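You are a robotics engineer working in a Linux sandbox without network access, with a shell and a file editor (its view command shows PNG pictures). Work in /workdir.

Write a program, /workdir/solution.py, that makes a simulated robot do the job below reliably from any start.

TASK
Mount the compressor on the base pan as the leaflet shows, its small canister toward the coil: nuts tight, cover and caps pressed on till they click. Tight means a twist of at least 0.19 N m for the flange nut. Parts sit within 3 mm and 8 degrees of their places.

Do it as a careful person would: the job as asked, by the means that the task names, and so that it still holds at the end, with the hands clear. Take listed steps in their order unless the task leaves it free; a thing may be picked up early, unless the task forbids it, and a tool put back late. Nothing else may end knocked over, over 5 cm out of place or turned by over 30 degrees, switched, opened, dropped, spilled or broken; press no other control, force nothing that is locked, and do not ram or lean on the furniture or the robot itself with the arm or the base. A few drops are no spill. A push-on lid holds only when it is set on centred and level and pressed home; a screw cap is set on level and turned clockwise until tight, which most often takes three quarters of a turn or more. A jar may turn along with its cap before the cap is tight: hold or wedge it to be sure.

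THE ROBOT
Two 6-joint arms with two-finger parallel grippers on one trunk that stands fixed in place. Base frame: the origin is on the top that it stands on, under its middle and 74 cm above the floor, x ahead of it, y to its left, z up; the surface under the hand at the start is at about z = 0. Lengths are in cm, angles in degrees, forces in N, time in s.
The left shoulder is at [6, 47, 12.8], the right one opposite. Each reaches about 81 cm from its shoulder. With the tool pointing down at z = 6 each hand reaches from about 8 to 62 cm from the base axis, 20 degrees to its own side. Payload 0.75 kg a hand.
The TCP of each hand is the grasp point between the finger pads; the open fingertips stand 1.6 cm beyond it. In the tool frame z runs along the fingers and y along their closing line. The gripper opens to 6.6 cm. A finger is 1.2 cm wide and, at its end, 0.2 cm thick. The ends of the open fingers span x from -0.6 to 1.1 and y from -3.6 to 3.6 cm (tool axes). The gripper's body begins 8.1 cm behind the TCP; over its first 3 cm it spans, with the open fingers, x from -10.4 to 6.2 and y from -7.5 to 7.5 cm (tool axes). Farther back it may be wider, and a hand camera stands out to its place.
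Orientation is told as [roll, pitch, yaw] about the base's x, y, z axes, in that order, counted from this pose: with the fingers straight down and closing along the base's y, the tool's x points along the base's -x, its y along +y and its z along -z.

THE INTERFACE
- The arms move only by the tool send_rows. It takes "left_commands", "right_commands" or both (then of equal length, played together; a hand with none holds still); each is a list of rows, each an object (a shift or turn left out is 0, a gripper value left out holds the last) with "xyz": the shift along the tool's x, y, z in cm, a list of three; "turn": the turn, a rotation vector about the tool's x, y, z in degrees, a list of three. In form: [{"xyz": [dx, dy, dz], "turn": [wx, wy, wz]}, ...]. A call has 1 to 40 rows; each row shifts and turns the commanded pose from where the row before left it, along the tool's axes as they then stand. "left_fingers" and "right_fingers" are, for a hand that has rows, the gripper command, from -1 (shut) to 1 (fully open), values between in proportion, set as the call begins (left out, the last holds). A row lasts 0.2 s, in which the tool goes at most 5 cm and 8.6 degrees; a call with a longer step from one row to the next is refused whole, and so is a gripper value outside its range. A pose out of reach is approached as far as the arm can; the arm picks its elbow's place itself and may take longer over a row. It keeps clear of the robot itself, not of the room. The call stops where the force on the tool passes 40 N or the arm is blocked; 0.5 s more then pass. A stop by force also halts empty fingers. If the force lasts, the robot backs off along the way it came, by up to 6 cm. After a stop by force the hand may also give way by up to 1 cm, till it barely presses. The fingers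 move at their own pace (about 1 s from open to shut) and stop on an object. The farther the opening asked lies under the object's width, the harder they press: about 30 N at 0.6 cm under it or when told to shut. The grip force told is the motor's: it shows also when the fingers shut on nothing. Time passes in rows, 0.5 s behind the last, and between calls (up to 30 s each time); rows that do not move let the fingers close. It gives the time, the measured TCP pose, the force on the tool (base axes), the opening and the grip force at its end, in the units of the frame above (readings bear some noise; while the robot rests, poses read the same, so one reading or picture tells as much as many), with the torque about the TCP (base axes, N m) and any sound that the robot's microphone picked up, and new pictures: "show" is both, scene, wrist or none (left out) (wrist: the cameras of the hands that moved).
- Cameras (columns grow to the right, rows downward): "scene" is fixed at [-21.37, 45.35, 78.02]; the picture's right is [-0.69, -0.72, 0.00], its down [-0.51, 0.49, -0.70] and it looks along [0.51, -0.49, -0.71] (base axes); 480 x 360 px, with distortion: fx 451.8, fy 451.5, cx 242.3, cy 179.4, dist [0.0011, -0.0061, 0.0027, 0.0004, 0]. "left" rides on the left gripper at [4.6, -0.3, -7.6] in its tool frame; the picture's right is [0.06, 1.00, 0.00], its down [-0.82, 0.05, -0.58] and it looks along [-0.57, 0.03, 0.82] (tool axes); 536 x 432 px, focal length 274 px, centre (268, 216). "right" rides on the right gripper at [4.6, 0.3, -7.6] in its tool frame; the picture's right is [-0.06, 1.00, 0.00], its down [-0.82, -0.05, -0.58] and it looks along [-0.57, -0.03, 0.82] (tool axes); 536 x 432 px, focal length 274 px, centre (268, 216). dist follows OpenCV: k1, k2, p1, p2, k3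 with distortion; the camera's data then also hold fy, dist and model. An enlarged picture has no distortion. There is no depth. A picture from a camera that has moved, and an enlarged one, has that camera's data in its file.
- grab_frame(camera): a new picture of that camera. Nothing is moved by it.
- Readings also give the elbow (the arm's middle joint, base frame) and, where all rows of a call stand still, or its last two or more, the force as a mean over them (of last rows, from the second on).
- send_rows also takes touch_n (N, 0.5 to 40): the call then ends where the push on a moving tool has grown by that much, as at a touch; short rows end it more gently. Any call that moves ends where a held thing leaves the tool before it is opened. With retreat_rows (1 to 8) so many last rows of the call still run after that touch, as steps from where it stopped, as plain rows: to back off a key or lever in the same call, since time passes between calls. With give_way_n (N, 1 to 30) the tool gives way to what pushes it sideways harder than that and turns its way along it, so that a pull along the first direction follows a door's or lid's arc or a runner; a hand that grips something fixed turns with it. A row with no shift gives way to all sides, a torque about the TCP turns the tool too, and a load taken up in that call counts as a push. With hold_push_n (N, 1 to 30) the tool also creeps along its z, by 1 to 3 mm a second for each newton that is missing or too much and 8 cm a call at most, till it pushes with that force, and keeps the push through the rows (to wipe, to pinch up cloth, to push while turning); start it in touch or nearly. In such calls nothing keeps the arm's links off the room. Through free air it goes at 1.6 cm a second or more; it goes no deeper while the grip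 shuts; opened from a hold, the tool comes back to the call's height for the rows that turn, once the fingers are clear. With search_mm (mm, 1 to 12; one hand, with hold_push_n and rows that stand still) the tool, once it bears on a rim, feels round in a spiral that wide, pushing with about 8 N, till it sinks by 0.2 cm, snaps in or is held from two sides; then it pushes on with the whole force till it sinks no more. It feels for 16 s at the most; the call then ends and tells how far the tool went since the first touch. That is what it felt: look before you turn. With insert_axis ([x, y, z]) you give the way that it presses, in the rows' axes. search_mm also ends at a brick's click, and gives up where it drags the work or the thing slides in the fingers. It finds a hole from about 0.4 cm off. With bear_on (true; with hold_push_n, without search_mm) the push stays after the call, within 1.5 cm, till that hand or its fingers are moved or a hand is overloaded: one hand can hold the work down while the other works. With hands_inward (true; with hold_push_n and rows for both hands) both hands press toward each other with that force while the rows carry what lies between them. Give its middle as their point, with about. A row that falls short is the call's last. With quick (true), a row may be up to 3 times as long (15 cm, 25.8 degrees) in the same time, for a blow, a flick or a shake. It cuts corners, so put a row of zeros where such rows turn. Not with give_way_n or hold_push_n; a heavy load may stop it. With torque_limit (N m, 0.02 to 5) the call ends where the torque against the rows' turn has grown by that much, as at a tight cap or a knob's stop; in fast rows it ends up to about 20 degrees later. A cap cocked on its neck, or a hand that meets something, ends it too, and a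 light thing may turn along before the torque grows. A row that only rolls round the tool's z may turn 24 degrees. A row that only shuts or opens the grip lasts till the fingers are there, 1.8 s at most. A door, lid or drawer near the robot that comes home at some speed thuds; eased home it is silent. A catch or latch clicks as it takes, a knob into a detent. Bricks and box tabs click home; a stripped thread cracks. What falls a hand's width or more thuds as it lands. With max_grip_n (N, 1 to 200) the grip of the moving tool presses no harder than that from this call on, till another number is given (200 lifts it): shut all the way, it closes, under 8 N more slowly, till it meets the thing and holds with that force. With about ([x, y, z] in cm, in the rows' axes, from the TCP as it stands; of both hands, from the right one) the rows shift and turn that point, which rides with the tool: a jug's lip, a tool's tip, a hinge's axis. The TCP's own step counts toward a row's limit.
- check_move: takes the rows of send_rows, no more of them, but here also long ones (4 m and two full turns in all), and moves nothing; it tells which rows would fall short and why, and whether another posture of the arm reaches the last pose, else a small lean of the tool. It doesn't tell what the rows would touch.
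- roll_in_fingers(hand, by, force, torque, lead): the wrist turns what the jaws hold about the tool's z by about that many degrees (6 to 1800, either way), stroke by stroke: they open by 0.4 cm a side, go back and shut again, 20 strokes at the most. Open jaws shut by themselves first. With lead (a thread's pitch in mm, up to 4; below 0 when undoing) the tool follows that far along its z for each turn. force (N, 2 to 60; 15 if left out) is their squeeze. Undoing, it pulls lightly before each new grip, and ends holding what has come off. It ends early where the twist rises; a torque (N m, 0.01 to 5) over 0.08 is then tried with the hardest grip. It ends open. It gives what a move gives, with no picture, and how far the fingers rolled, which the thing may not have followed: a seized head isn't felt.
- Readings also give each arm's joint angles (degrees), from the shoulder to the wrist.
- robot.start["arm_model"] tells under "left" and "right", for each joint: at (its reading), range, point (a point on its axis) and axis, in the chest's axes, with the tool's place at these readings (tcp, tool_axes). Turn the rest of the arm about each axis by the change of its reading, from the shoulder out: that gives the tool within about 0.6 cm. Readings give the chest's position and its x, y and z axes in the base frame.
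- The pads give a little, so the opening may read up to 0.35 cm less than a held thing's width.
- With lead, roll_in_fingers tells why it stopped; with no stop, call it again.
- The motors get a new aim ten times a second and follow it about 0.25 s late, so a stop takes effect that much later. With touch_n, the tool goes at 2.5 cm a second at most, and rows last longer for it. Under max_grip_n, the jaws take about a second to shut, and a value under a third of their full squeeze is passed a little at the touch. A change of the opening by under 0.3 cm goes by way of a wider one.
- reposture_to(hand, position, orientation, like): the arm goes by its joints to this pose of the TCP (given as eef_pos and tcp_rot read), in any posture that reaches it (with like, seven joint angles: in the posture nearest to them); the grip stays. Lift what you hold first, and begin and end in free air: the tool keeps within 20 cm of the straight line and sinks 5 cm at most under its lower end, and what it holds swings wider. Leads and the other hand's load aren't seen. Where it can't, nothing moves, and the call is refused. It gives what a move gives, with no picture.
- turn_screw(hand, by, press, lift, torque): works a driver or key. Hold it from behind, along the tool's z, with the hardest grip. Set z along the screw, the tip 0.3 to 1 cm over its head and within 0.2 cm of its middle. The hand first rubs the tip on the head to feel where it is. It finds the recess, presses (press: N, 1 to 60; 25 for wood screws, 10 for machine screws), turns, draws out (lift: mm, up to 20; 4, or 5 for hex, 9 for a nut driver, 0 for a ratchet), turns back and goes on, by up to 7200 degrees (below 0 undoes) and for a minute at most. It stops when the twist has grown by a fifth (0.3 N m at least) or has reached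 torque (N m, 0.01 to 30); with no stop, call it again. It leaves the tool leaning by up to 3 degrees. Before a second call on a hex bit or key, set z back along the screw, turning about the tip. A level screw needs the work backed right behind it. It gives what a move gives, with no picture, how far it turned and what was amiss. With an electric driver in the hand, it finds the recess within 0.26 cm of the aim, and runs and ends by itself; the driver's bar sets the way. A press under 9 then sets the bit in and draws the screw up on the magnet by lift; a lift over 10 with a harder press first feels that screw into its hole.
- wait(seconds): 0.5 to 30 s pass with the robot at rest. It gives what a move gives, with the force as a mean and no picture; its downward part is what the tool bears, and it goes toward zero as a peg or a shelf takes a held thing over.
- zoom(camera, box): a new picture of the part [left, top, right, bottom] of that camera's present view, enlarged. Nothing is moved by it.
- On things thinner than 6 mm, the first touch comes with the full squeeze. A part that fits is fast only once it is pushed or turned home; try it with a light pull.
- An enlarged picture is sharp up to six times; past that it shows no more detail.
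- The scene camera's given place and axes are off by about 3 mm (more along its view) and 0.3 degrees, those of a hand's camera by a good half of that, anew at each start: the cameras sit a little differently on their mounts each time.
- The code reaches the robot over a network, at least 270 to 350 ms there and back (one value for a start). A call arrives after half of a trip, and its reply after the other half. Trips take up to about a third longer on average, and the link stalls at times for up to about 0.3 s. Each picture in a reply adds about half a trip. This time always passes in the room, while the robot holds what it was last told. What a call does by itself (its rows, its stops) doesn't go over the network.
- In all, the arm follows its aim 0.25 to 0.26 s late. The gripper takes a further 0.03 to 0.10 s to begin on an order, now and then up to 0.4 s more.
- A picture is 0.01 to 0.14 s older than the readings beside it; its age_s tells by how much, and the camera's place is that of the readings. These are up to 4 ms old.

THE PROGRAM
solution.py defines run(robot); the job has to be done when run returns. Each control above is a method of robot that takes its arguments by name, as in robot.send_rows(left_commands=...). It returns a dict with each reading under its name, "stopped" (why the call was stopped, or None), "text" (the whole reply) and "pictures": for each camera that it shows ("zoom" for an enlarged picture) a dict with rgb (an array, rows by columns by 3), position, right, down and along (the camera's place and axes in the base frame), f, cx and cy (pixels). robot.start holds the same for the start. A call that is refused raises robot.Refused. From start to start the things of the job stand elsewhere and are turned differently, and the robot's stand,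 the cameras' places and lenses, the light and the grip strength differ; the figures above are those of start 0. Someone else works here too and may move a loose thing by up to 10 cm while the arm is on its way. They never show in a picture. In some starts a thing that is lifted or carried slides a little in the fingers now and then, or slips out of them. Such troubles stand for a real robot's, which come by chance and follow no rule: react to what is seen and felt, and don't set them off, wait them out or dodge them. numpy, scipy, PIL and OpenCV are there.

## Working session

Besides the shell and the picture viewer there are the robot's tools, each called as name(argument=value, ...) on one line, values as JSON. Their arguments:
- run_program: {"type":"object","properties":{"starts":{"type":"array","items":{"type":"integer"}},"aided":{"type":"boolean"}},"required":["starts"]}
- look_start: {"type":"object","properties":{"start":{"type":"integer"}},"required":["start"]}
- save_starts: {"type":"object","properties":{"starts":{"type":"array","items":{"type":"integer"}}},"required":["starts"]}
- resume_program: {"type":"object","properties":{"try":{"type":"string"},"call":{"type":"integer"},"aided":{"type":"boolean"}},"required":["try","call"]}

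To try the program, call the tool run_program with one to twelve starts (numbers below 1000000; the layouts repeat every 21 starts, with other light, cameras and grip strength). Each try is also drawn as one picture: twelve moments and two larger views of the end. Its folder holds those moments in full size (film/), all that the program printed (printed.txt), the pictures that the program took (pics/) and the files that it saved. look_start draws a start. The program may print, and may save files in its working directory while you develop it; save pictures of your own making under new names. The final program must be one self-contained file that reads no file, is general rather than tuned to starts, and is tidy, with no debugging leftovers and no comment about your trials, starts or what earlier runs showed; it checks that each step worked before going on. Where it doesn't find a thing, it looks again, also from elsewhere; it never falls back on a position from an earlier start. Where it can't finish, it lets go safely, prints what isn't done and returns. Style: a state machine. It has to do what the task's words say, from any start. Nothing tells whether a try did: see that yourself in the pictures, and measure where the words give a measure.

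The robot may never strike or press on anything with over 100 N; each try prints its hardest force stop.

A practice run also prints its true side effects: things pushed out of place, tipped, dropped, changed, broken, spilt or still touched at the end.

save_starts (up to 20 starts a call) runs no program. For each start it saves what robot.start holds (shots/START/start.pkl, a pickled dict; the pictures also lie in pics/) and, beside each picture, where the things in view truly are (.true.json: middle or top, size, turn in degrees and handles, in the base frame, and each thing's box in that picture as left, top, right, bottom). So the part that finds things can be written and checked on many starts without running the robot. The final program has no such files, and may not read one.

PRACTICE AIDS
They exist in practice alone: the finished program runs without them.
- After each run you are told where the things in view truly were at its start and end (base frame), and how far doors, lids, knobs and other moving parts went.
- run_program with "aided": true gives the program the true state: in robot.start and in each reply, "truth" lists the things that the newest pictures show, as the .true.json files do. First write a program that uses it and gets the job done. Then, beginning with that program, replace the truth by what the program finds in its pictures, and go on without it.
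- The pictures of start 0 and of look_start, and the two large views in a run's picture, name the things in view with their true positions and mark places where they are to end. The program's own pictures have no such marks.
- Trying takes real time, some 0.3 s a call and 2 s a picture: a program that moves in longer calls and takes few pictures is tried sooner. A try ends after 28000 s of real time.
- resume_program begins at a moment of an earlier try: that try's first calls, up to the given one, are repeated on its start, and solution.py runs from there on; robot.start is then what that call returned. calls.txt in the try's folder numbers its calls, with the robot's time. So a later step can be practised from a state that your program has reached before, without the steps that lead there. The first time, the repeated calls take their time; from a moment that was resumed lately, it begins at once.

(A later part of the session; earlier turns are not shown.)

```bash
cd /workdir && cat src/b_fit.py && cat exp/lib0.py
```

```text
# ---------------------------------------------------------------- fitting shapes to pictures

class Shape:
    """The edges by which a thing shows in a picture, and the solids that it is made of."""

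    def __init__(self, spacing=0.1):
        self.spacing = spacing
        self.points, self.tangents = np.zeros((0, 3)), np.zeros((0, 3))
        self.barrels, self.solids = [], []

    def add(self, points, tangents):
        self.points, self.tangents = np.r_[self.points, points], np.r_[self.tangents, tangents]
        return self

    def ring(self, radius, z, x=0.0, y=0.0):
        count = max(16, int(2 * np.pi * radius / self.spacing))
        return self.add(circle(radius, z, x, y, count), np.cross(UP, circle(1.0, count=count)))

    def line(self, start, end):
        start, way = np.array(start, float), np.subtract(end, start)
        length = np.linalg.norm(way)
        count = max(3, int(length / self.spacing))
        return self.add(start + np.outer((np.arange(count) + 1) / (count + 1), way), np.tile(way / length, (count, 1)))

    def loop(self, corners):
        for start, end in zip(corners, np.roll(corners, 1, axis=0)):
            self.line(start, end)
        return self

    def barrel(self, radius, z0, z1, x=0.0, y=0.0):
        """An upright cylinder that shows by its two sides."""
        self.barrels.append((radius, z0, z1, x, y))
        return self.solid(cylinder(radius, z0, z1, x, y))

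    def solid(self, corners):
        self.solids.append(Solid(corners))
        return self

    def edges(self, eye):
        """The points and tangents of the edges that are seen from a place."""
        points, tangents = [self.points], [self.tangents]
        for radius, z0, z1, x, y in self.barrels:
            heights = np.linspace(z0, z1, max(3, int((z1 - z0) / self.spacing / 2)) + 2)[1:-1]
            distance = apart(eye, (x, y))
            for side in (-1, 1) if distance > radius + 0.12 * abs(eye[2] - z1) else ():
                angle = np.arctan2(eye[1] - y, eye[0] - x) + side * np.arccos(radius / distance)
                points.append([x + radius * np.cos(angle), y + radius * np.sin(angle), 0] + np.outer(heights, UP))
                tangents.append(np.tile(UP, (len(heights), 1)))
        points, tangents = np.concatenate(points), np.concatenate(tangents)
        seen = np.ones(len(points), bool)
        for solid in self.solids:
            seen &= ~solid.hides(points, eye)
        return points[seen], tangents[seen]


class View:
    """A picture, with a mask of the parts of it that nothing known stands in front of."""

    def __init__(self, picture, camera, reading=None):
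        self.rgb = np.asarray(picture["rgb"], np.float32)
        self.smooth = cv2.GaussianBlur(self.rgb, (0, 0), 0.8)
        self.f, self.centre = picture["f"], np.array([picture["cx"], picture["cy"]]) - 0.5
        self.camera, self.reading = camera, reading
        self.clear = np.zeros(self.rgb.shape[:2], np.uint8)
        self.clear[2:-2, 2:-2] = 1

    def project(self, points):
        return self.centre + self.f * points[..., :2] / np.maximum(points[..., 2:], 0.3)

    def rays(self, pixels):
        flat = (np.asarray(pixels, float) - self.centre) / self.f
        return np.concatenate([flat, np.ones_like(flat[..., :1])], axis=-1)

    def outline(self, corners):
        mask = np.zeros_like(self.clear)
        if corners[:, 2].max() > 1:
            cv2.fillConvexPoly(mask, cv2.convexHull(self.project(corners).round().astype(np.int32)), 1)
        return mask

    def hide(self, corners):
        self.clear &= 1 - self.outline(corners)

    def at(self, image, pixels):
        index = np.rint(pixels).astype(int)
        return image[index[..., 1].clip(0, image.shape[0] - 1), index[..., 0].clip(0, image.shape[1] - 1)]

    def trace(self, shape, pose):
        """A shape's edges at a pose in the camera's frame: points, pixels and normals."""
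        points, tangents = shape.edges(inverse(pose)[:3, 3])
        placed = apply(pose, points)
        pixels = self.project(placed)
        along = self.project(apply(pose, points + 0.01 * tangents)) - pixels
        normals = along[:, ::-1] * (1, -1) / (np.linalg.norm(along, axis=1, keepdims=True) + 1e-12)
        ahead = placed[:, 2] > 1
        return points[ahead], pixels[ahead], normals[ahead]

    def edge_maps(self, cell):
        """How much each pixel looks like an edge, for each of twelve directions."""
        blur = max(0.8, cell / 2)
        image = cv2.GaussianBlur(self.rgb, (0, 0), blur)
        gx, gy = (cv2.Sobel(image, cv2.CV_32F, *axis) * (blur + 0.5) / 8 for axis in ((1, 0), (0, 1)))
        xx, xy, yy = ((a * b).sum(axis=2) for a, b in ((gx, gx), (gx, gy), (gy, gy)))
        maps = []
        for angle in np.arange(12) * np.pi / 12:
            c, s = np.float32(np.cos(angle)), np.float32(np.sin(angle))
            share = (c * c * xx + 2 * c * s * xy + s * s * yy) / (xx + yy + 1e-3)
            maps.append(np.where(self.clear, share ** 4 * (xx + yy) / (xx + yy + 60), np.float32(0.25)))
        return np.array(maps)

    def search(self, shape, poses, reach, keep=1):
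        """Slides each pose across the picture by up to reach; gives the best matches."""
        span = reach * self.f / max(poses[0][2, 3], 3)
        cell = max(1.0, span / 18)
        steps = np.arange(-np.ceil(span / cell), np.ceil(span / cell) + 1) * cell
        offsets = np.stack(np.meshgrid(steps, steps), axis=-1).reshape(-1, 2)
        maps, found = self.edge_maps(cell), []
        for pose in poses:
            points, pixels, normals = self.trace(shape, pose)
            if len(points) < 8:
                continue
            some = slice(None, None, 1 + len(points) // 200)
            layer = np.rint(np.arctan2(normals[some, 1], normals[some, 0]) * 12 / np.pi).astype(int) % 12
            index = np.rint(pixels[some] + offsets[:, None]).astype(int)
            scores = maps[layer, index[..., 1].clip(0, maps.shape[1] - 1), index[..., 0].clip(0, maps.shape[2] - 1)]
            scores = scores.mean(axis=1) - 0.03 * (offsets ** 2).sum(axis=1) / span ** 2
            depth = apply(pose, points)[:, 2].mean()
            found.append((scores.max(), shift(*offsets[scores.argmax()] * depth / self.f) @ pose))
        return [pose for _, pose in sorted(found, key=lambda match: -match[0])[:keep]]

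    def nearest_edges(self, pixels, normals, reach):
        """How far along its normal each pixel lies from an edge, and how clear that edge is."""
        steps = np.arange(-reach - 2, reach + 3)
        along = normals[:, ::-1] * (1, -1)
        profile = 0
        for side in (-1.5, 0, 1.5):
            grid = (pixels + side * along)[:, None] + steps[:, None] * normals[:, None]
            profile = profile + cv2.remap(self.smooth, grid.astype(np.float32), None, cv2.INTER_LINEAR,
                                          borderMode=cv2.BORDER_REPLICATE) / 3
        slope = np.linalg.norm(profile[:, 2:] - profile[:, :-2], axis=2) / 2
        before, here, after = slope[:, :-2], slope[:, 1:-1], slope[:, 2:]
        merit = (here >= before) * (here > after) * np.sqrt(here) * np.exp(-(steps[2:-2] / reach) ** 2)
        best = np.arange(len(pixels)), merit.argmax(axis=1)
        bend = np.minimum(before[best] - 2 * here[best] + after[best], -1e-6)
        offsets = steps[2:-2][best[1]] + np.clip((before[best] - after[best]) / (2 * bend), -0.5, 0.5)
        return offsets, (merit[best] > 0) * here[best] ** 2 / (here[best] ** 2 + 9)

    def refine(self, shape, pose, expected, spread):
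        """Draws a pose onto the picture's edges, while a spread holds it to the expected one."""
        firmness = np.diag(1 / np.square(np.asarray(spread, float)))
        scale = self.f / max(apply(pose, shape.points.mean(axis=0))[2], 3)
        noise = max(0.5, 0.009 * scale)
        for width in (10, 7, 5, 4, 3, 3, 3):
            reach = int(np.ceil(width * noise))
            points, pixels, normals = self.trace(shape, pose)
            shown = self.at(self.clear, pixels) > 0
            if shown.sum() < 8:
                return Fit(self, pose)
            points, pixels, normals = points[shown], pixels[shown], normals[shown]
            offsets, clarity = self.nearest_edges(pixels, normals, reach)
            placed = apply(pose, points)
            pull = np.c_[normals, -(normals * placed[:, :2]).sum(axis=1) / placed[:, 2]] * self.f / placed[:, 2:]
            pull = pull @ pose[:3, :3]
            slopes = np.c_[pull, np.radians(np.cross(points, pull))]
            strain = firmness @ step_of(inverse(pose) @ expected)
            worth = min(1.0, 30 / len(points), shape.spacing * scale / 3) / noise ** 2
            step = np.zeros(6)
            for _ in range(5):
                weights = worth * clarity / (1 + ((offsets - slopes @ step) / (0.35 * width * noise)) ** 2) ** 2
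                normal, right = slopes.T @ (weights[:, None] * slopes), slopes.T @ (weights * offsets)
                step = np.linalg.solve(normal + firmness, right + strain)
            pose = pose @ small_pose(step)
        quality = np.mean(clarity * (np.abs(offsets - slopes @ step) < 2 * noise))
        return Fit(self, pose, quality, shown.mean(), normal, right - normal @ step)

    def fit(self, shape, poses, reach, spread, keep=1):
        """The best fit of a shape near any of some poses in the camera's frame."""
        fits = [self.refine(shape, pose, frame(poses[0][:3, 3], pose), spread)
                for pose in self.search(shape, poses, reach, keep)]
        return max(fits, key=lambda fit: fit.quality * np.sqrt(fit.shown), default=Fit(self, poses[0]))


@dataclass
class Fit:
    """A shape's pose in a camera's frame, with the normal equations that the edges give for it."""
    view: View
    pose: np.ndarray
    quality: float = 0.0
    shown: float = 0.0
    normal: np.ndarray = None
    right: np.ndarray = None


import numpy as np, pickle, time
from scipy.spatial.transform import Rotation as Ro
DOWN=np.diag([-1.,1,-1])
def rx(a): return Ro.from_euler('x',a,degrees=True).as_matrix()
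def ry(a): return Ro.from_euler('y',a,degrees=True).as_matrix()
def rz(a): return Ro.from_euler('z',a,degrees=True).as_matrix()
def rvec(R): return Ro.from_matrix(R).as_rotvec(degrees=True)
def rmat(v): return Ro.from_rotvec(v,degrees=True).as_matrix()
def wrap(a): return (a+180)%360-180
L1,L2,L3,OFF=30.594,30.0,19.97,11.31
SH={'left':np.array([6,47,12.8]),'right':np.array([6,-47,12.8])}
def fk(h,q):
    A=rz(q[0]); e=SH[h]+A@ry(q[1]+OFF)@[0,0,L1]
    F=A@ry(q[1]+q[2]); w=e+F@[0,0,L2]
    R=F@rz(q[3])@ry(q[4])@rz(q[5])
    return w+R@[0,0,L3],R
def ik(h,p,R):
    w=np.asarray(p)-R[:,2]*L3-SH[h]
    az=np.degrees(np.arctan2(w[1],w[0])); r=np.hypot(w[0],w[1]); d=np.linalg.norm(w)
    c=(d*d-L1*L1-L2*L2)/(2*L1*L2)
    if c>1: return None
    b=np.arccos(c)
    a=np.arctan2(r,w[2])-np.arctan2(L2*np.sin(b),L1+L2*np.cos(b))
    q1=np.degrees(a)-OFF; q2=np.degrees(b)+OFF
    W=(rz(az)@ry(q1+q2)).T@R
    q4=np.degrees(np.arccos(W[2,2])); q3=np.degrees(np.arctan2(W[1,2],W[0,2])); q5=np.degrees(np.arctan2(W[2,1],-W[2,0]))
    return np.array([az,q1,q2,q3,q4,q5])
def qread(r,h):
    q=np.array(r[h+'_joint angles'])[[0,1,3,4,5,6]]
    return q*([-1,1,1,-1,1,-1] if h=='left' else 1)
def pose(r,h):
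    return np.array(r[h+'_eef_pos']),Ro.from_euler('xyz',r[h+'_tcp_rot'],degrees=True).as_matrix()@DOWN
def aim(h,p,twist=0,lean=0):
    d=np.asarray(p)-SH[h]; az=np.degrees(np.arctan2(d[1],d[0]))
    return rz(az)@ry(-lean)@DOWN@rz(twist)
class Rb:
    def __init__(s,robot):
        s.robot=robot; s.r=robot.start; s.log=[]; s.cmd={h:pose(s.r,h) for h in SH}; s.n=0
    def rec(s,tag,r,**k):
        s.n+=1
        s.log.append(dict(tag=tag,n=s.n,r=r,state={a:b for a,b in s.r.items() if a!='pictures'},cmd=dict(s.cmd),**k))
    def save(s): pickle.dump(s.log,open('log.pkl','wb'))
    def path(s,h,poses,tag='',**k):
        rows=[];p,R=s.cmd[h]
        for p2,R2 in poses:
            rows.append({'xyz':[float(x) for x in R.T@(p2-p)],'turn':[float(x) for x in rvec(R.T@R2)]});p,R=p2,R2
        for i in range(0,len(rows),40):
            s.r=s.robot.send_rows(**{h+'_commands':rows[i:i+40]},**k)
            s.cmd[h]=(p,R); s.rec(tag,s.r,h=h)
            if s.r['stopped'] or 'out of reach' in s.r['text']:
                print('STOP',tag,s.r['stopped']); s.cmd[h]=pose(s.r,h); break
        return s.r
    def joints(s,h,q,tag='',**k):
        q0=ik(h,*s.cmd[h]); n=1
        while True:
            P=[fk(h,q0+(q-q0)*t) for t in np.linspace(0,1,n+1)]
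            if all(np.linalg.norm(a[0]-b[0])<3.5 and np.linalg.norm(rvec(a[1].T@b[1]))<8.3 for a,b in zip(P,P[1:])): break
            n+=1+n//4
        return s.path(h,P[1:],tag,**k)
    def go(s,h,p,R,tag='',**k):
        q=ik(h,np.array(p,float),R)
        return s.joints(h,q,tag,**k)
    def line(s,h,p,R=None,step=1.,tag='',**k):
        p0,R0=s.cmd[h]; R=R0 if R is None else R; p=np.array(p,float); v=rvec(R0.T@R)
        n=int(max(np.linalg.norm(p-p0)/step,np.linalg.norm(v)/8))+1
        return s.path(h,[(p0+(p-p0)*t,R0@rmat(v*t)) for t in np.linspace(0,1,n+1)[1:]],tag,**k)
    def grab(s,c,tag=''):
        r=s.robot.grab_frame(camera=c); s.rec(tag,r,cam=c); return r['pictures'][c]
    def zoom(s,c,box,tag=''):
        r=s.robot.zoom(camera=c,box=[int(b) for b in box]); s.rec(tag,r,cam=c); return r['pictures']['zoom']
def proj(pic,P):
    d=np.asarray(P,float)-pic['position']; z=d@pic['along']
    return np.stack([pic['cx']+pic['f']*(d@pic['right'])/z,pic['cy']+pic['f']*(d@pic['down'])/z],-1)
```

```bash
cd /workdir && cat tools/dev.py tools/dims.py tools/cal0.py && cat tmp/tpan.py tmp/tparts.py
```

```text
import sys,glob,pickle
for f in sorted(glob.glob('/workdir/src/[a-y]_*.py')): exec(compile(open(f).read(),f,'exec'))
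np.set_printoptions(suppress=True,precision=3,linewidth=170)
from PIL import Image
def campose(pic):
    U,_,V=np.linalg.svd(np.array([pic['right'],pic['down'],pic['along']]).T)
    return frame(pic['position'],U@V)
def draw(view,items,scale=1,text=None):
    im=np.ascontiguousarray(view.rgb.clip(0,255).astype(np.uint8)); im[view.clear==0]=im[view.clear==0]//2+np.array([0,0,60],np.uint8)
    im=cv2.resize(im,None,fx=scale,fy=scale,interpolation=cv2.INTER_CUBIC)
    for k,(s,p) in enumerate(items):
        for u in view.trace(s,p)[1]:
            x,y=np.floor((u+.5)*scale).astype(int)
            if 0<=x<im.shape[1] and 0<=y<im.shape[0]: im[y:y+2,x:x+2]=[(255,255,0),(255,0,255),(0,255,255)][k%3]
    if text: cv2.putText(im,text,(3,14),0,.45,(255,255,0),1,cv2.LINE_AA)
    return im
def sheet(ims,cols,out='/workdir/tmp/m.png'):
    h=max(i.shape[0] for i in ims);w=max(i.shape[1] for i in ims)
    M=np.zeros((h*((len(ims)+cols-1)//cols),w*cols,3),np.uint8)
    for k,i in enumerate(ims): M[h*(k//cols):h*(k//cols)+i.shape[0],w*(k%cols):w*(k%cols)+i.shape[1]]=i
    Image.fromarray(M).save(out)
def onplane(pic,u,z):
    C=campose(pic); d=C[:3,:3]@np.array([(u[0]-pic['cx'])/pic['f'],(u[1]-pic['cy'])/pic['f'],1]); return C[:3,3]+d*(z-C[2,3])/d[2]
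exec(open('/workdir/tools/dev.py').read())
sys.path.insert(0,'exp'); import lib0
from scipy.spatial import cKDTree
def fitdims(build,d0,obs,spread,iters=5,sig=0.3,width=(6,4,3,3,3,3)):
    # obs: list of [view,pose,expected,extra]
    names=list(d0); d=np.array([d0[k] for k in names],float); dd0=d.copy()
    mk=lambda d,ex:build(**dict(zip(names,d)),**ex)
    for it in range(iters):
        n=len(d)+6*len(obs); H=np.zeros((n,n)); g=np.zeros(n); H[:len(d),:len(d)]=np.eye(len(d))/sig**2; g[:len(d)]=(dd0-d)/sig**2
        cache={}; Q=[]
        for k,(v,pose,exp,ex) in enumerate(obs):
            key=str(ex)
            if key not in cache: cache[key]=[mk(d,ex)]+[mk(d+e*1e-3,ex) for e in np.eye(len(d))]
            S=cache[key]; P,U,N=v.trace(S[0],pose); ok=v.at(v.clear,U)>0; P,U,N=P[ok],U[ok],N[ok]
            noise=max(.5,.009*v.f/apply(pose,P)[:,2].mean())
            off,cl=v.nearest_edges(U,N,int(np.ceil(width[it]*noise)))
            J=np.zeros((len(U),n))
            for j in range(len(d)):
                P2,U2,_=v.trace(S[j+1],pose); dist,i=cKDTree(P2).query(P); J[:,j]=np.where(dist<3e-3,((U2[i]-U)*N).sum(1)/1e-3,0)
            for j in range(6): J[:,len(d)+6*k+j]=((v.project(apply(pose@small_pose(np.eye(6)[j]*1e-3),P))-U)*N).sum(1)/1e-3
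            w=cl/(1+(off/(.35*width[it]*noise))**2)**2/noise**2*.3
            H+=J.T@(w[:,None]*J); g+=J.T@(w*off); s=slice(len(d)+6*k,len(d)+6*k+6); F=np.diag(1/np.array(spread,float)**2)
            H[s,s]+=F; g[s]+=F@step_of(inverse(pose)@exp); Q.append(np.mean(cl*(abs(off)<2*noise)))
        x=np.linalg.solve(H,g); d+=x[:len(d)]
        for k,o in enumerate(obs): o[1]=o[1]@small_pose(x[len(d)+6*k:len(d)+6*k+6])
    sd=np.sqrt(np.diag(np.linalg.inv(H)))[:len(d)]
    print(', '.join(f'{k}={a:.3f}({s:.3f})' for k,a,s in zip(names,d,sd))); print('Q',np.round(Q,2))
    return lambda ex={}:mk(d,ex)
def hidefingers(v,h,w):
    M=inverse(small_pose(MOUNT0[h]))
    for s in(-1,1):
        v.hide(apply(M,np.array([[-.5,-.1,1.9],[.9,-.1,1.9],[.9,.3,1.9],[-3,.5,-4.7],[2.2,2.5,-3],[2.2,.4,-3],[-3,2.7,-4.7]])*[1,s,1]+[0,s*w/2,0]))
        v.hide(apply(M,box(-3,3,.55,2.7,-6,-3.6)*[1,s,1]+[0,s*w/2,0]))
MOUNT0={'left':np.array([4.645,-.279,-7.679,-28.103,-26.434,83.636]),'right':np.array([4.645,.286,-7.562,-26.908,-28.515,90.211])}
import sys; sys.path.insert(0,'/workdir/exp')
from lib0 import *
import cv2
from scipy.optimize import least_squares
from scipy import ndimage as ni
np.set_printoptions(suppress=True,precision=2,linewidth=170)
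def blobs(rgb):
    a=cv2.GaussianBlur(rgb.astype(np.float32),(0,0),0.7)
    g=(a[...,1]-a[...,0])/(a[...,1]+a[...,0]+1)
    mat=(g>0.08)&(a[...,1]>a[...,2])&(a[...,1]>70)
    w=ni.binary_erosion(mat,iterations=3).astype(np.float32)
    bg=cv2.GaussianBlur(a*w[...,None],(0,0),10)/(cv2.GaussianBlur(w,(0,0),10)[...,None]+1e-6)
    d=np.linalg.norm(a-bg,axis=2)
    lab,n=ni.label(ni.binary_fill_holes(~mat)&~ni.binary_fill_holes(~mat) | (~mat))
    out=[]
    for i,sl in enumerate(ni.find_objects(lab)):
        m=lab==i+1; A=m.sum()
        if 15<A<2500 and sl[0].start>0 and sl[1].start>0 and sl[0].stop<rgb.shape[0] and sl[1].stop<rgb.shape[1]:
            m=ni.binary_dilation(m,iterations=2); t=np.percentile(d[m],75)*0.5
            m=ni.binary_fill_holes(m&(d>t)); y,x=np.nonzero(m); out.append((x.mean()+.5,y.mean()+.5,m.sum()))
    return np.array(out).reshape(-1,3)
def load(run):
    L=pickle.load(open(run+'/log.pkl','rb')); T={}
    for e in L:
        for t in e['r'].get('truth',[]):
            if t['size'][2]<3 and t['size'][0]<3: T[tuple(t['centre'])]=t
    return L,np.array(list(T)),np.array([t['size'][0]*(t['size'][2]+t['size'][0])/2 for t in T.values()])
def camtool(h):
    s=-1 if h=='left' else 1
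if __name__=='__main__':
  for run in sys.argv[1:]:
    L,P,S=load(run)
    for h in ['left','right']:
        V=[]
        for e in L:
            if e['tag']=='cal' and e['h']==h:
                pic=e['r']['pictures'][h]; p,R=pose(e['r'],h)
                V.append(dict(pic=pic,p=p,R=R,q=ik(h,p,R),B=blobs(pic['rgb']),C=np.array([pic['right'],pic['down'],pic['along']]).T))
        print(h,'mount',np.mean([v['R'].T@(v['pic']['position']-v['p']) for v in V],0).round(3),np.std([v['R'].T@(v['pic']['position']-v['p']) for v in V],0).round(3),np.mean([rvec(v['R'].T@v['C']) for v in V],0))
        def cam(v,x):
            p0,R0=fk(h,v['q']); p1,R1=fk(h,v['q']+x[:6]); D=R1@R0.T
            return p1+D@(v['pic']['position']-p0)+x[6:9]+R1@x[9:12],D@v['C']@rmat(x[12:15])
        def pr(v,x,P):
            c,C=cam(v,x); d=(P-c)@C
            return d[:,:2]/d[:,2:]*v['pic']['f']+[v['pic']['cx'],v['pic']['cy']],d[:,2]
        x=np.zeros(15)
        for gate in [30,15,8,5]:
            M=[]
            for v in V:
                u,z=pr(v,x,P); m=[]
                for i in range(len(P)):
                    if z[i]>5 and len(v['B']):
                        d=np.linalg.norm(v['B'][:,:2]-u[i],axis=1); j=d.argmin()
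                        if d[j]<gate and .6<v['B'][j,2]/(S[i]*(273/z[i])**2)<2.2: m.append((i,j))
                M.append(np.array(m,int).reshape(-1,2))
            f=lambda x:np.concatenate([(pr(v,x,P[m[:,0]])[0]-v['B'][m[:,1],:2]).ravel() for v,m in zip(V,M)]+[x[6:9]/1,x[9:12]/.6,x[12:15]/.6])
            x=least_squares(f,x,loss='soft_l1',f_scale=1).x
        print(run,h,'n',sum(map(len,M)),'rms',f(x).std().round(2),'med',np.median(abs(f(x))).round(2),x)
        for v,m in zip(V,M):
            c,C=cam(v,x); D=C@v['C'].T
            r=(pr(v,x,P[m[:,0]])[0]-v['B'][m[:,1],:2])
            print('   ',v['q'].round(0),len(m),'res',r.mean(0),r.std(0),'rot',rvec(D),'tcp',c+D@(v['p']-v['pic']['position'])-v['p'])
exec(open('/workdir/tools/dims.py').read())
def pan(H,x0,x1,cy,cz,sx,R,sz,t,fl):
    s=Shape(.25)
    s.loop(rectangle(-10,10,-12,12,H)).loop(rectangle(-10,10,-12,12,0))
    s.solid(box(-10,10,-12,12,0,fl))
    for b in [(-10,-10+t,-12,12),(10-t,10,-12,12),(-10,10,-12,-12+t),(-10,10,12-t,12)]: s.solid(box(*b,0,H))
    s.loop(rectangle(x0,x1,-cy,cy,cz)).line((x0,-cy,fl),(x0,cy,fl)).solid(box(x0,x1,-cy,cy,fl,cz))
    for a in(60,180,300):
        x,y=sx+R*np.cos(np.radians(a)),R*np.sin(np.radians(a)); s.ring(.3,sz,x,y).barrel(.39,fl,sz-.2,x,y)
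    return s
d0=dict(H=1.4,x0=7,x1=9.4,cy=9.65,cz=7.6,sx=-2,R=5.8,sz=3.1,t=.3,fl=.3)
X={('004_start8','left'):[ 0.71,-0.47,0.31,-0.42,0.14,-0.96,-0.38,-0.19,0.01,-0.18,-0.08,0.69,0.09,0.25,0.19],('004_start8','right'):[-0.17,-0.38,0.01,1.12,-1.45,4.74,-0.53,-0.25,0.12,-0.13,0,-0.11,-0.07,0.11,0.08]}
X['007_start8','left']=X['004_start8','left']
def camest(e,pic,h,x):
    x=np.array(x); q=lib0.ik(h,*lib0.pose(e['state'],h)); p0,R0=lib0.fk(h,q); p1,R1=lib0.fk(h,q+x[:6]); D=R1@R0.T; C=campose(pic)
    return frame(p1+D@(C[:3,3]-p0)+x[6:9]+R1@x[9:12],D@C[:3,:3]@rotation(x[12:15]))
if __name__=='__main__':
  obs=[]
  for (run,h),x in X.items():
    for e in pickle.load(open(f'runs/{run}/log.pkl','rb')):
        if (e['tag']=='cal' and e['h']==h and run[:3]=='004') or e['tag'][:4]=='stud':
            pic=list(e['r']['pictures'].values())[0]; v=View(pic,h); hidefingers(v,h,6.6)
            P=inverse(camest(e,pic,h,x))@shift(31,0,0)
            if run[:3]=='004': f=v.fit(pan(**d0),[P],.6,[.3]*3+[.5]*3)
            else: f=v.fit(Shape(.05).ring(.3,3.1,.9,5.02).barrel(.39,.3,2.9,.9,5.02),[P],.6,[.1]*3+[.5]*3)
            obs.append([v,f.pose,P,{}])
  mk=fitdims(pan,d0,obs,[.2]*3+[.4]*3)
  print(np.array([step_of(inverse(o[2])@o[1]) for o in obs]).round(2))
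  sheet([draw(o[0],[(mk(o[3]),o[1])],1.2) for o in obs[3:-2:6]+obs[-2:]],3)
__name__='x'; exec(open('/workdir/tmp/tpan.py').read())
L=pickle.load(open('runs/007_start8/log.pkl','rb')); E={e['tag']:e for e in L}
def views(tags,S,T,h='left',E=E,x=X['007_start8','left'],yaws=(0,),reach=.7):
    obs=[]
    for t in tags:
        pic=E[t]['r']['pictures']['zoom']; v=View(pic,h); hidefingers(v,h,6.6); P=inverse(camest(E[t],pic,h,x))@T
        f=v.fit(S,[shift(*(P[:3,3]*k))@P@turn(z=y) for k in (0,-.02,.02,-.04,.04) for y in yaws],reach,[.3]*3+[.5,.5,3],3); obs.append([v,f.pose,frame(P[:3,3],f.pose if len(yaws)>1 else P),{}])
    return obs
def comp(hr,fr,ft,lw,bx0,bx1,by,bz,ry,rr,rz,dy,dr,dz,p1,p2,r1,r2,m1,m2,sr,cr,cz0,cz1,kr,kz0,kz1,br,pz):
    s=Shape(.1); R=5.8
    for a in(60,180,300):
        T=turn(z=a); x,y,_=apply(T,[R,0,0]); s.ring(hr,ft,x,y).ring(fr,ft,x,y)
        for k in(-1,1): s.line(*apply(T,[[2.9,k*lw,ft],[4.7,k*lw,ft]]))
        s.solid(apply(T,box(0,4.95,-lw+.05,lw-.05,0,ft+.05)))
    s.loop(rectangle(bx0,bx1,-by,by,bz)).solid(box(bx0,bx1,-by,by,9,bz)); bx=(bx0+bx1)/2
    s.ring(rr,rz,bx,ry).ring(dr,dz,bx,dy).ring(m1,pz,p1).ring(m2,pz,p2).barrel(r1,9.5,pz-.15,p1).barrel(r2,9.3,pz-.15,p2)
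    s.barrel(sr,.5,7.4).barrel(cr,cz0,cz1).ring(cr,cz1).barrel(kr,kz0,kz1,p2).ring(br,ft)
    return s
d0=dict(hr=.5,fr=1.28,ft=.25,lw=.9,bx0=-1.7,bx1=.5,by=2.05,bz=9.8,ry=.9,rr=.97,rz=10.05,dy=-1.15,dr=.65,dz=10.05,p1=1.9,p2=4.65,r1=.37,r2=.47,m1=.23,m2=.33,sr=2.7,cr=2.8,cz0=7.7,cz1=8.8,kr=1.35,kz0=4,kz1=8.3,br=2.85,pz=12.8)
obs=views([f'comp{i}' for i in range(6)],comp(**d0),upright([29.05,24.25,0],-84))
mk=fitdims(comp,d0,obs,[.2]*3+[.4]*3,iters=6,width=(12,8,6,4,3,3))
print(np.array([step_of(inverse(o[2])@o[1]) for o in obs]).round(2))
sheet([draw(o[0],[(mk(),o[1])],1.2) for o in obs],3)
ims=[]
def cyl(r,rt,h,z0,z1): return Shape(.05).ring(rt,h).ring(r,z0).ring(r,z1).barrel(r,z0,z1)
def grom(r,rt,h,z0,z1,hr): return cyl(r,rt,h,z0,z1).ring(hr,h)
def cover(a,b,h):
    s=Shape(.1).loop(rectangle(-a,a,-b,b,h)).loop(rectangle(-a,a,-b,b,0)).solid(box(-a,a,-b,b,0,h))
    for c in rectangle(-a,a,-b,b,0): s.line(c,c+[0,0,h])
    return s
def nut(fr,fz,hr,hz,ir): return Shape(.05).ring(fr,fz).loop(circle(hr,hz,count=6)).solid(cylinder(hr,0,hz,count=6)).ring(ir,1.0)
for n,b,d0,T in [('prot',cyl,dict(r=.73,rt=.63,h=1.4,z0=.02,z1=1.3),shift(18.1,41)),('blue',cyl,dict(r=.79,rt=.69,h=1.5,z0=0,z1=1.4),shift(31.7,42.9)),('red',cyl,dict(r=.69,rt=.59,h=1.5,z0=0,z1=1.4),shift(36.8,38.2)),('grom',grom,dict(r=1.18,rt=1.1,h=1.6,z0=.1,z1=1.5,hr=.5),shift(14.2,-3.3)),('cover',cover,dict(a=1.5,b=2.45,h=2.38),upright([11.5,13.4,0],-56)),('stud',cyl,dict(r=.39,rt=.3,h=3.17,z0=.3,z1=3),shift(31.9,5.02))]:
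    obs=views([n+'0',n+'1'],b(**d0),T); print(n,end=' '); mk=fitdims(b,d0,obs,[.2,.2,.1]+[.3]*3,sig=.1)
    print(np.array([step_of(inverse(o[2])@o[1]) for o in obs]).round(2).ravel()); ims+=[draw(o[0],[(mk(),o[1])],.9) for o in obs[1:]]
E={e['tag']:e for e in pickle.load(open('runs/005_start5/log.pkl','rb'))}
d0=dict(fr=.87,fz=.15,hr=.75,hz=.93,ir=.45)
obs=views(['nut0','nut1'],nut(**d0),shift(25,-24.2,.8),'right',E,np.zeros(15),range(0,60,6),1.5); mk=fitdims(nut,d0,obs,[1,1,.5]+[3]*3,sig=.05); ims+=[draw(o[0],[(mk(),o[1])],.9) for o in obs]
sheet(ims,4,'tmp/m2.png')
```

View /workdir/start0/pics/000_scene.png

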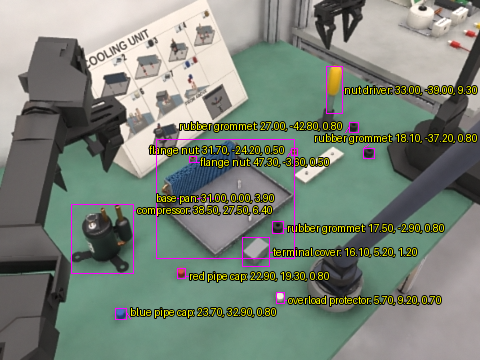

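View /workdir/tmp/m.png

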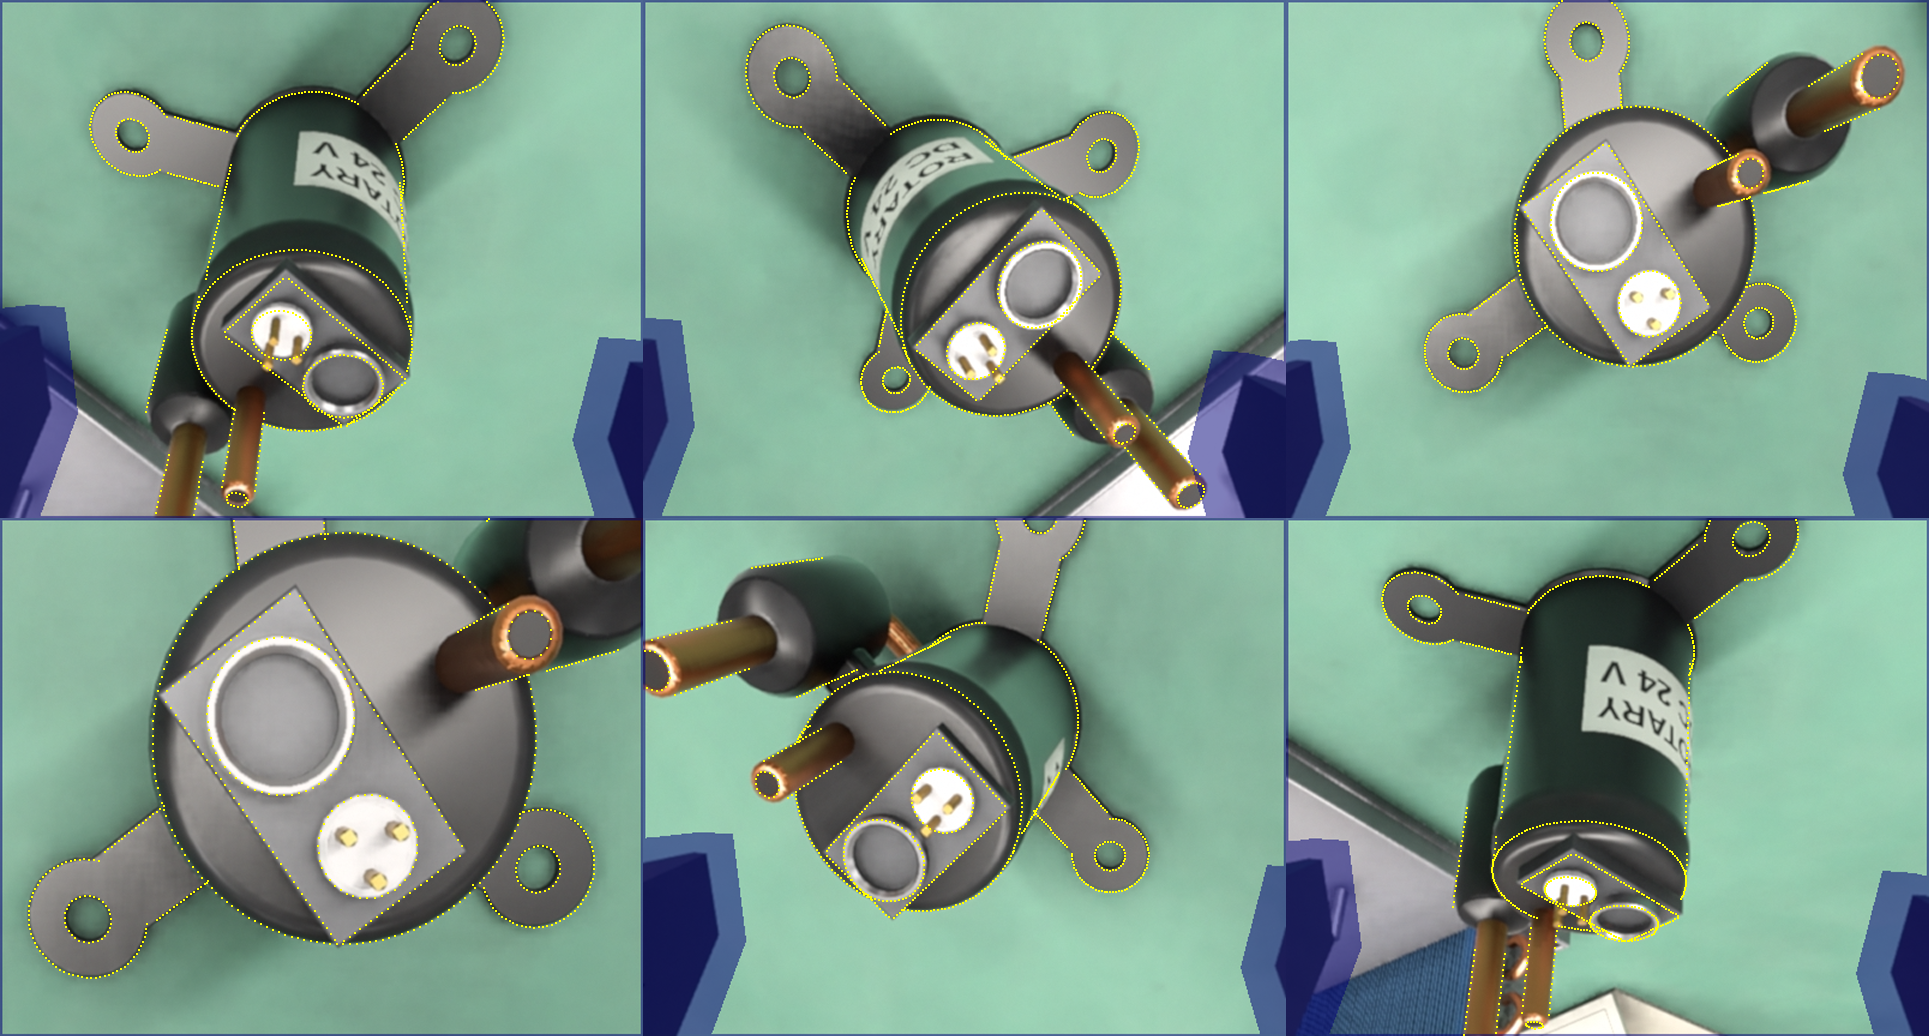

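View /workdir/tmp/m2.png

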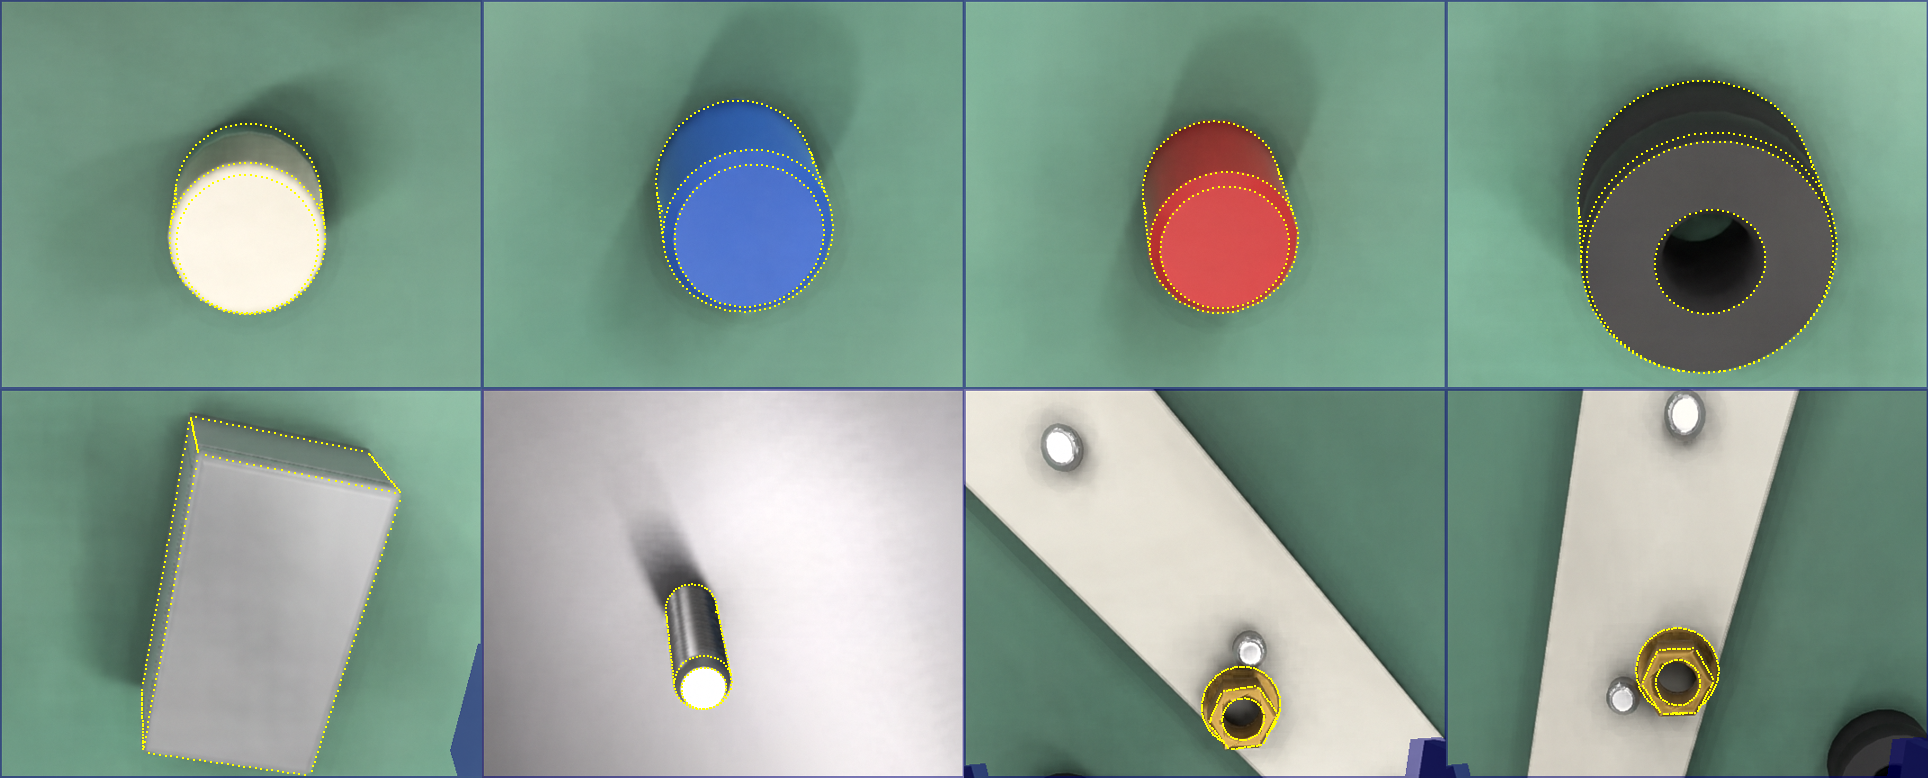

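```bash
cd /workdir && cat exp/e1.py exp/e3.py; cat shots/0/pics/000_scene.true.json | head -c 5000; ls shots/0 shots/0/pics; ls runs/007_start8
```

```text
def look(h,target,dist,twist,lean):
    # pose so that the target lies in the upper middle of the picture
    R=aim(h,target,twist,lean)
    d=np.array([-np.sin(np.radians(14)),0,np.cos(np.radians(14))])
    p=np.array(target)-R@(np.array([4.6,0,-7.6])+d*dist)
    return p,R
def run(robot):
    b=Rb(robot)
    try:
        for h in ['left','right']:
            home=ik(h,*b.cmd[h])
            if h=='right':
                b.line(h,[36,-47,30]); home=ik(h,*b.cmd[h])
            for tw,le,dist in [(0,0,36),(0,20,38),(60,20,38),(120,20,38),(165,20,38),(165,35,40),(90,10,36),(-60,20,38),(-120,20,38),(-165,20,38),(-90,5,30),(0,10,28),(90,10,28)]:
                p,R=look(h,[29,0,0],dist,tw,le)
                q=ik(h,p,R)
                if q is None or q[4]>124 or q[2]<25: print('skip',tw,le,q); continue
                r=b.go(h,p,R,'go'); 
                print(h,tw,le,np.round(p,1),np.round(q,2),np.round(ik(h,*pose(r,h))-q,2),np.round(qread(r,h)-ik(h,*pose(r,h)),2))
                b.path(h,[b.cmd[h]]*2,'cal',show='wrist')
            b.joints(h,home)
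    finally: b.save()
from PIL import Image
def look(h,target,dist,twist,lean,ang=17):
    R=aim(h,target,twist,lean)
    d=np.array([-np.sin(np.radians(ang)),0,np.cos(np.radians(ang))])
    p=np.array(target)-R@(np.array([4.6,0,-7.6])+d*dist)
    return p,R
def run(robot):
    b=Rb(robot)
    for h in SH: b.cmd[h]=(b.cmd[h][0],DOWN)
    T={t['name']:np.array(t['centre']) for t in robot.start['truth']}
    def shot(h,P,w,name):
        pic=b.path(h,[b.cmd[h]],'cal',show='wrist')['pictures'][h]
        u=proj(pic,P); hh=w*432/536; y=max(0,u[1]-hh)
        Image.fromarray(b.zoom(h,[u[0]-w,y,u[0]+w,y+2*hh],name)['rgb']).save(name+'.png')
    try:
        h='left'; c=np.array([29,24.8,6.4])
        b.go(h,*look(h,c,24,0,15)); b.go(h,*look(h,c,24,90,15)); r=b.go(h,*look(h,c,24,0,15),show='both')
        c=[t['centre'] for t in r['truth'] if t['name']=='compressor'][0]; print(c)
        for i,(tw,le,d,w,z) in enumerate([(0,15,24,105,6),(90,15,24,105,6),(170,17,24,105,6),(170,17,17,75,10),(-90,15,24,105,6),(0,35,26,105,6)]):
            P=[c[0],c[1],z]; b.go(h,*look(h,P,d,tw,le)); shot(h,P,w,f'comp{i}')
        for name,P,w in [('prot',[18.1,41,.7],45),('blue',[31.7,42.9,.8],45),('red',[36.8,38.2,.8],45),('cover',[11.5,13.4,1.2],75),('grom',[14.2,-3.3,.8],45),('stud',[32.5,5,1],55)]:
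            b.go(h,*look(h,P,28,0,0))
            for i,(tw,le) in enumerate([(0,10),(60,5) if name!='prot' else (0,0)]):
                b.go(h,*look(h,P,15 if name!='stud' else 19,tw,le)); shot(h,P,w,f'{name}{i}')
            b.go(h,*look(h,P,28,0,0))
    finally: b.save()
{"time_s": 0.0, "things": [{"name": "compressor", "centre": [38.5, 27.5, 6.4], "size": [12.6, 13.1, 12.8], "yaw": 152.0, "tilt": 0, "foot_top_z": [0.0, 12.8], "box": [71, 204, 133, 273]}, {"name": "rubber grommet", "centre": [27.0, -42.8, 0.8], "size": [2.4, 2.3, 1.6], "yaw": 110.0, "tilt": 0, "foot_top_z": [0.0, 1.6], "box": [349, 122, 358, 132]}, {"name": "rubber grommet", "centre": [17.5, -2.9, 0.8], "size": [2.4, 2.3, 1.6], "yaw": -34.0, "tilt": 0, "foot_top_z": [0.0, 1.6], "box": [272, 221, 283, 233]}, {"name": "rubber grommet", "centre": [18.1, -37.2, 0.8], "size": [2.4, 2.3, 1.6], "yaw": -156.0, "tilt": 0, "foot_top_z": [0.0, 1.6], "box": [363, 148, 374, 158]}, {"name": "overload protector", "centre": [5.7, 9.2, 0.7], "size": [1.5, 1.5, 1.4], "yaw": -12.0, "tilt": 0, "foot_top_z": [0.0, 1.4], "box": [276, 292, 284, 303]}, {"name": "flange nut", "centre": [31.7, -24.2, 0.5], "size": [1.8, 1.7, 1.0], "yaw": -59.0, "tilt": 0, "foot_top_z": [0.0, 1.0], "box": [291, 148, 297, 155]}, {"name": "flange nut", "centre": [47.3, -3.6, 0.5], "size": [1.8, 1.7, 1.0], "yaw": -6.0, "tilt": 0, "foot_top_z": [0.0, 1.0], "box": [189, 156, 196, 162]}, {"name": "terminal cover", "centre": [16.1, 5.2, 1.2], "size": [4.9, 3.0, 2.4], "yaw": 95.0, "tilt": 0, "foot_top_z": [0.0, 2.4], "box": [242, 237, 269, 266]}, {"name": "red pipe cap", "centre": [22.9, 19.3, 0.8], "size": [1.4, 1.4, 1.5], "yaw": -128.0, "tilt": 0, "foot_top_z": [0.0, 1.5], "box": [177, 268, 185, 278]}, {"name": "blue pipe cap", "centre": [23.7, 32.9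, 0.8], "size": [1.6, 1.6, 1.5], "yaw": 119.0, "tilt": 0, "foot_top_z": [0.0, 1.5], "box": [115, 308, 126, 319]}, {"name": "nut driver", "centre": [33.0, -39.0, 9.3], "size": [3.0, 3.0, 17.2], "yaw": -90.0, "tilt": 0, "foot_top_z": [0.7, 17.9], "box": [326, 66, 342, 113]}, {"name": "base pan", "centre": [31.0, 0.0, 3.9], "size": [24.0, 20.0, 7.8], "yaw": -90.0, "tilt": 0, "foot_top_z": [0.0, 7.8], "box": [156, 139, 294, 258]}]}shots/0:
pics
start.pkl

shots/0/pics:
000_left.json
000_left.png
000_left.true.json
000_right.json
000_right.png
000_right.true.json
000_scene.json
000_scene.png
000_scene.true.json
blue0.png
blue1.png
calls.txt
comp0.png
comp1.png
comp2.png
comp3.png
comp4.png
comp5.png
cover0.png
cover1.png
film
film.png
grom0.png
grom1.png
log.pkl
pics
printed.txt
prot0.png
prot1.png
red0.png
red1.png
solution.py
stud0.png
stud1.png
```

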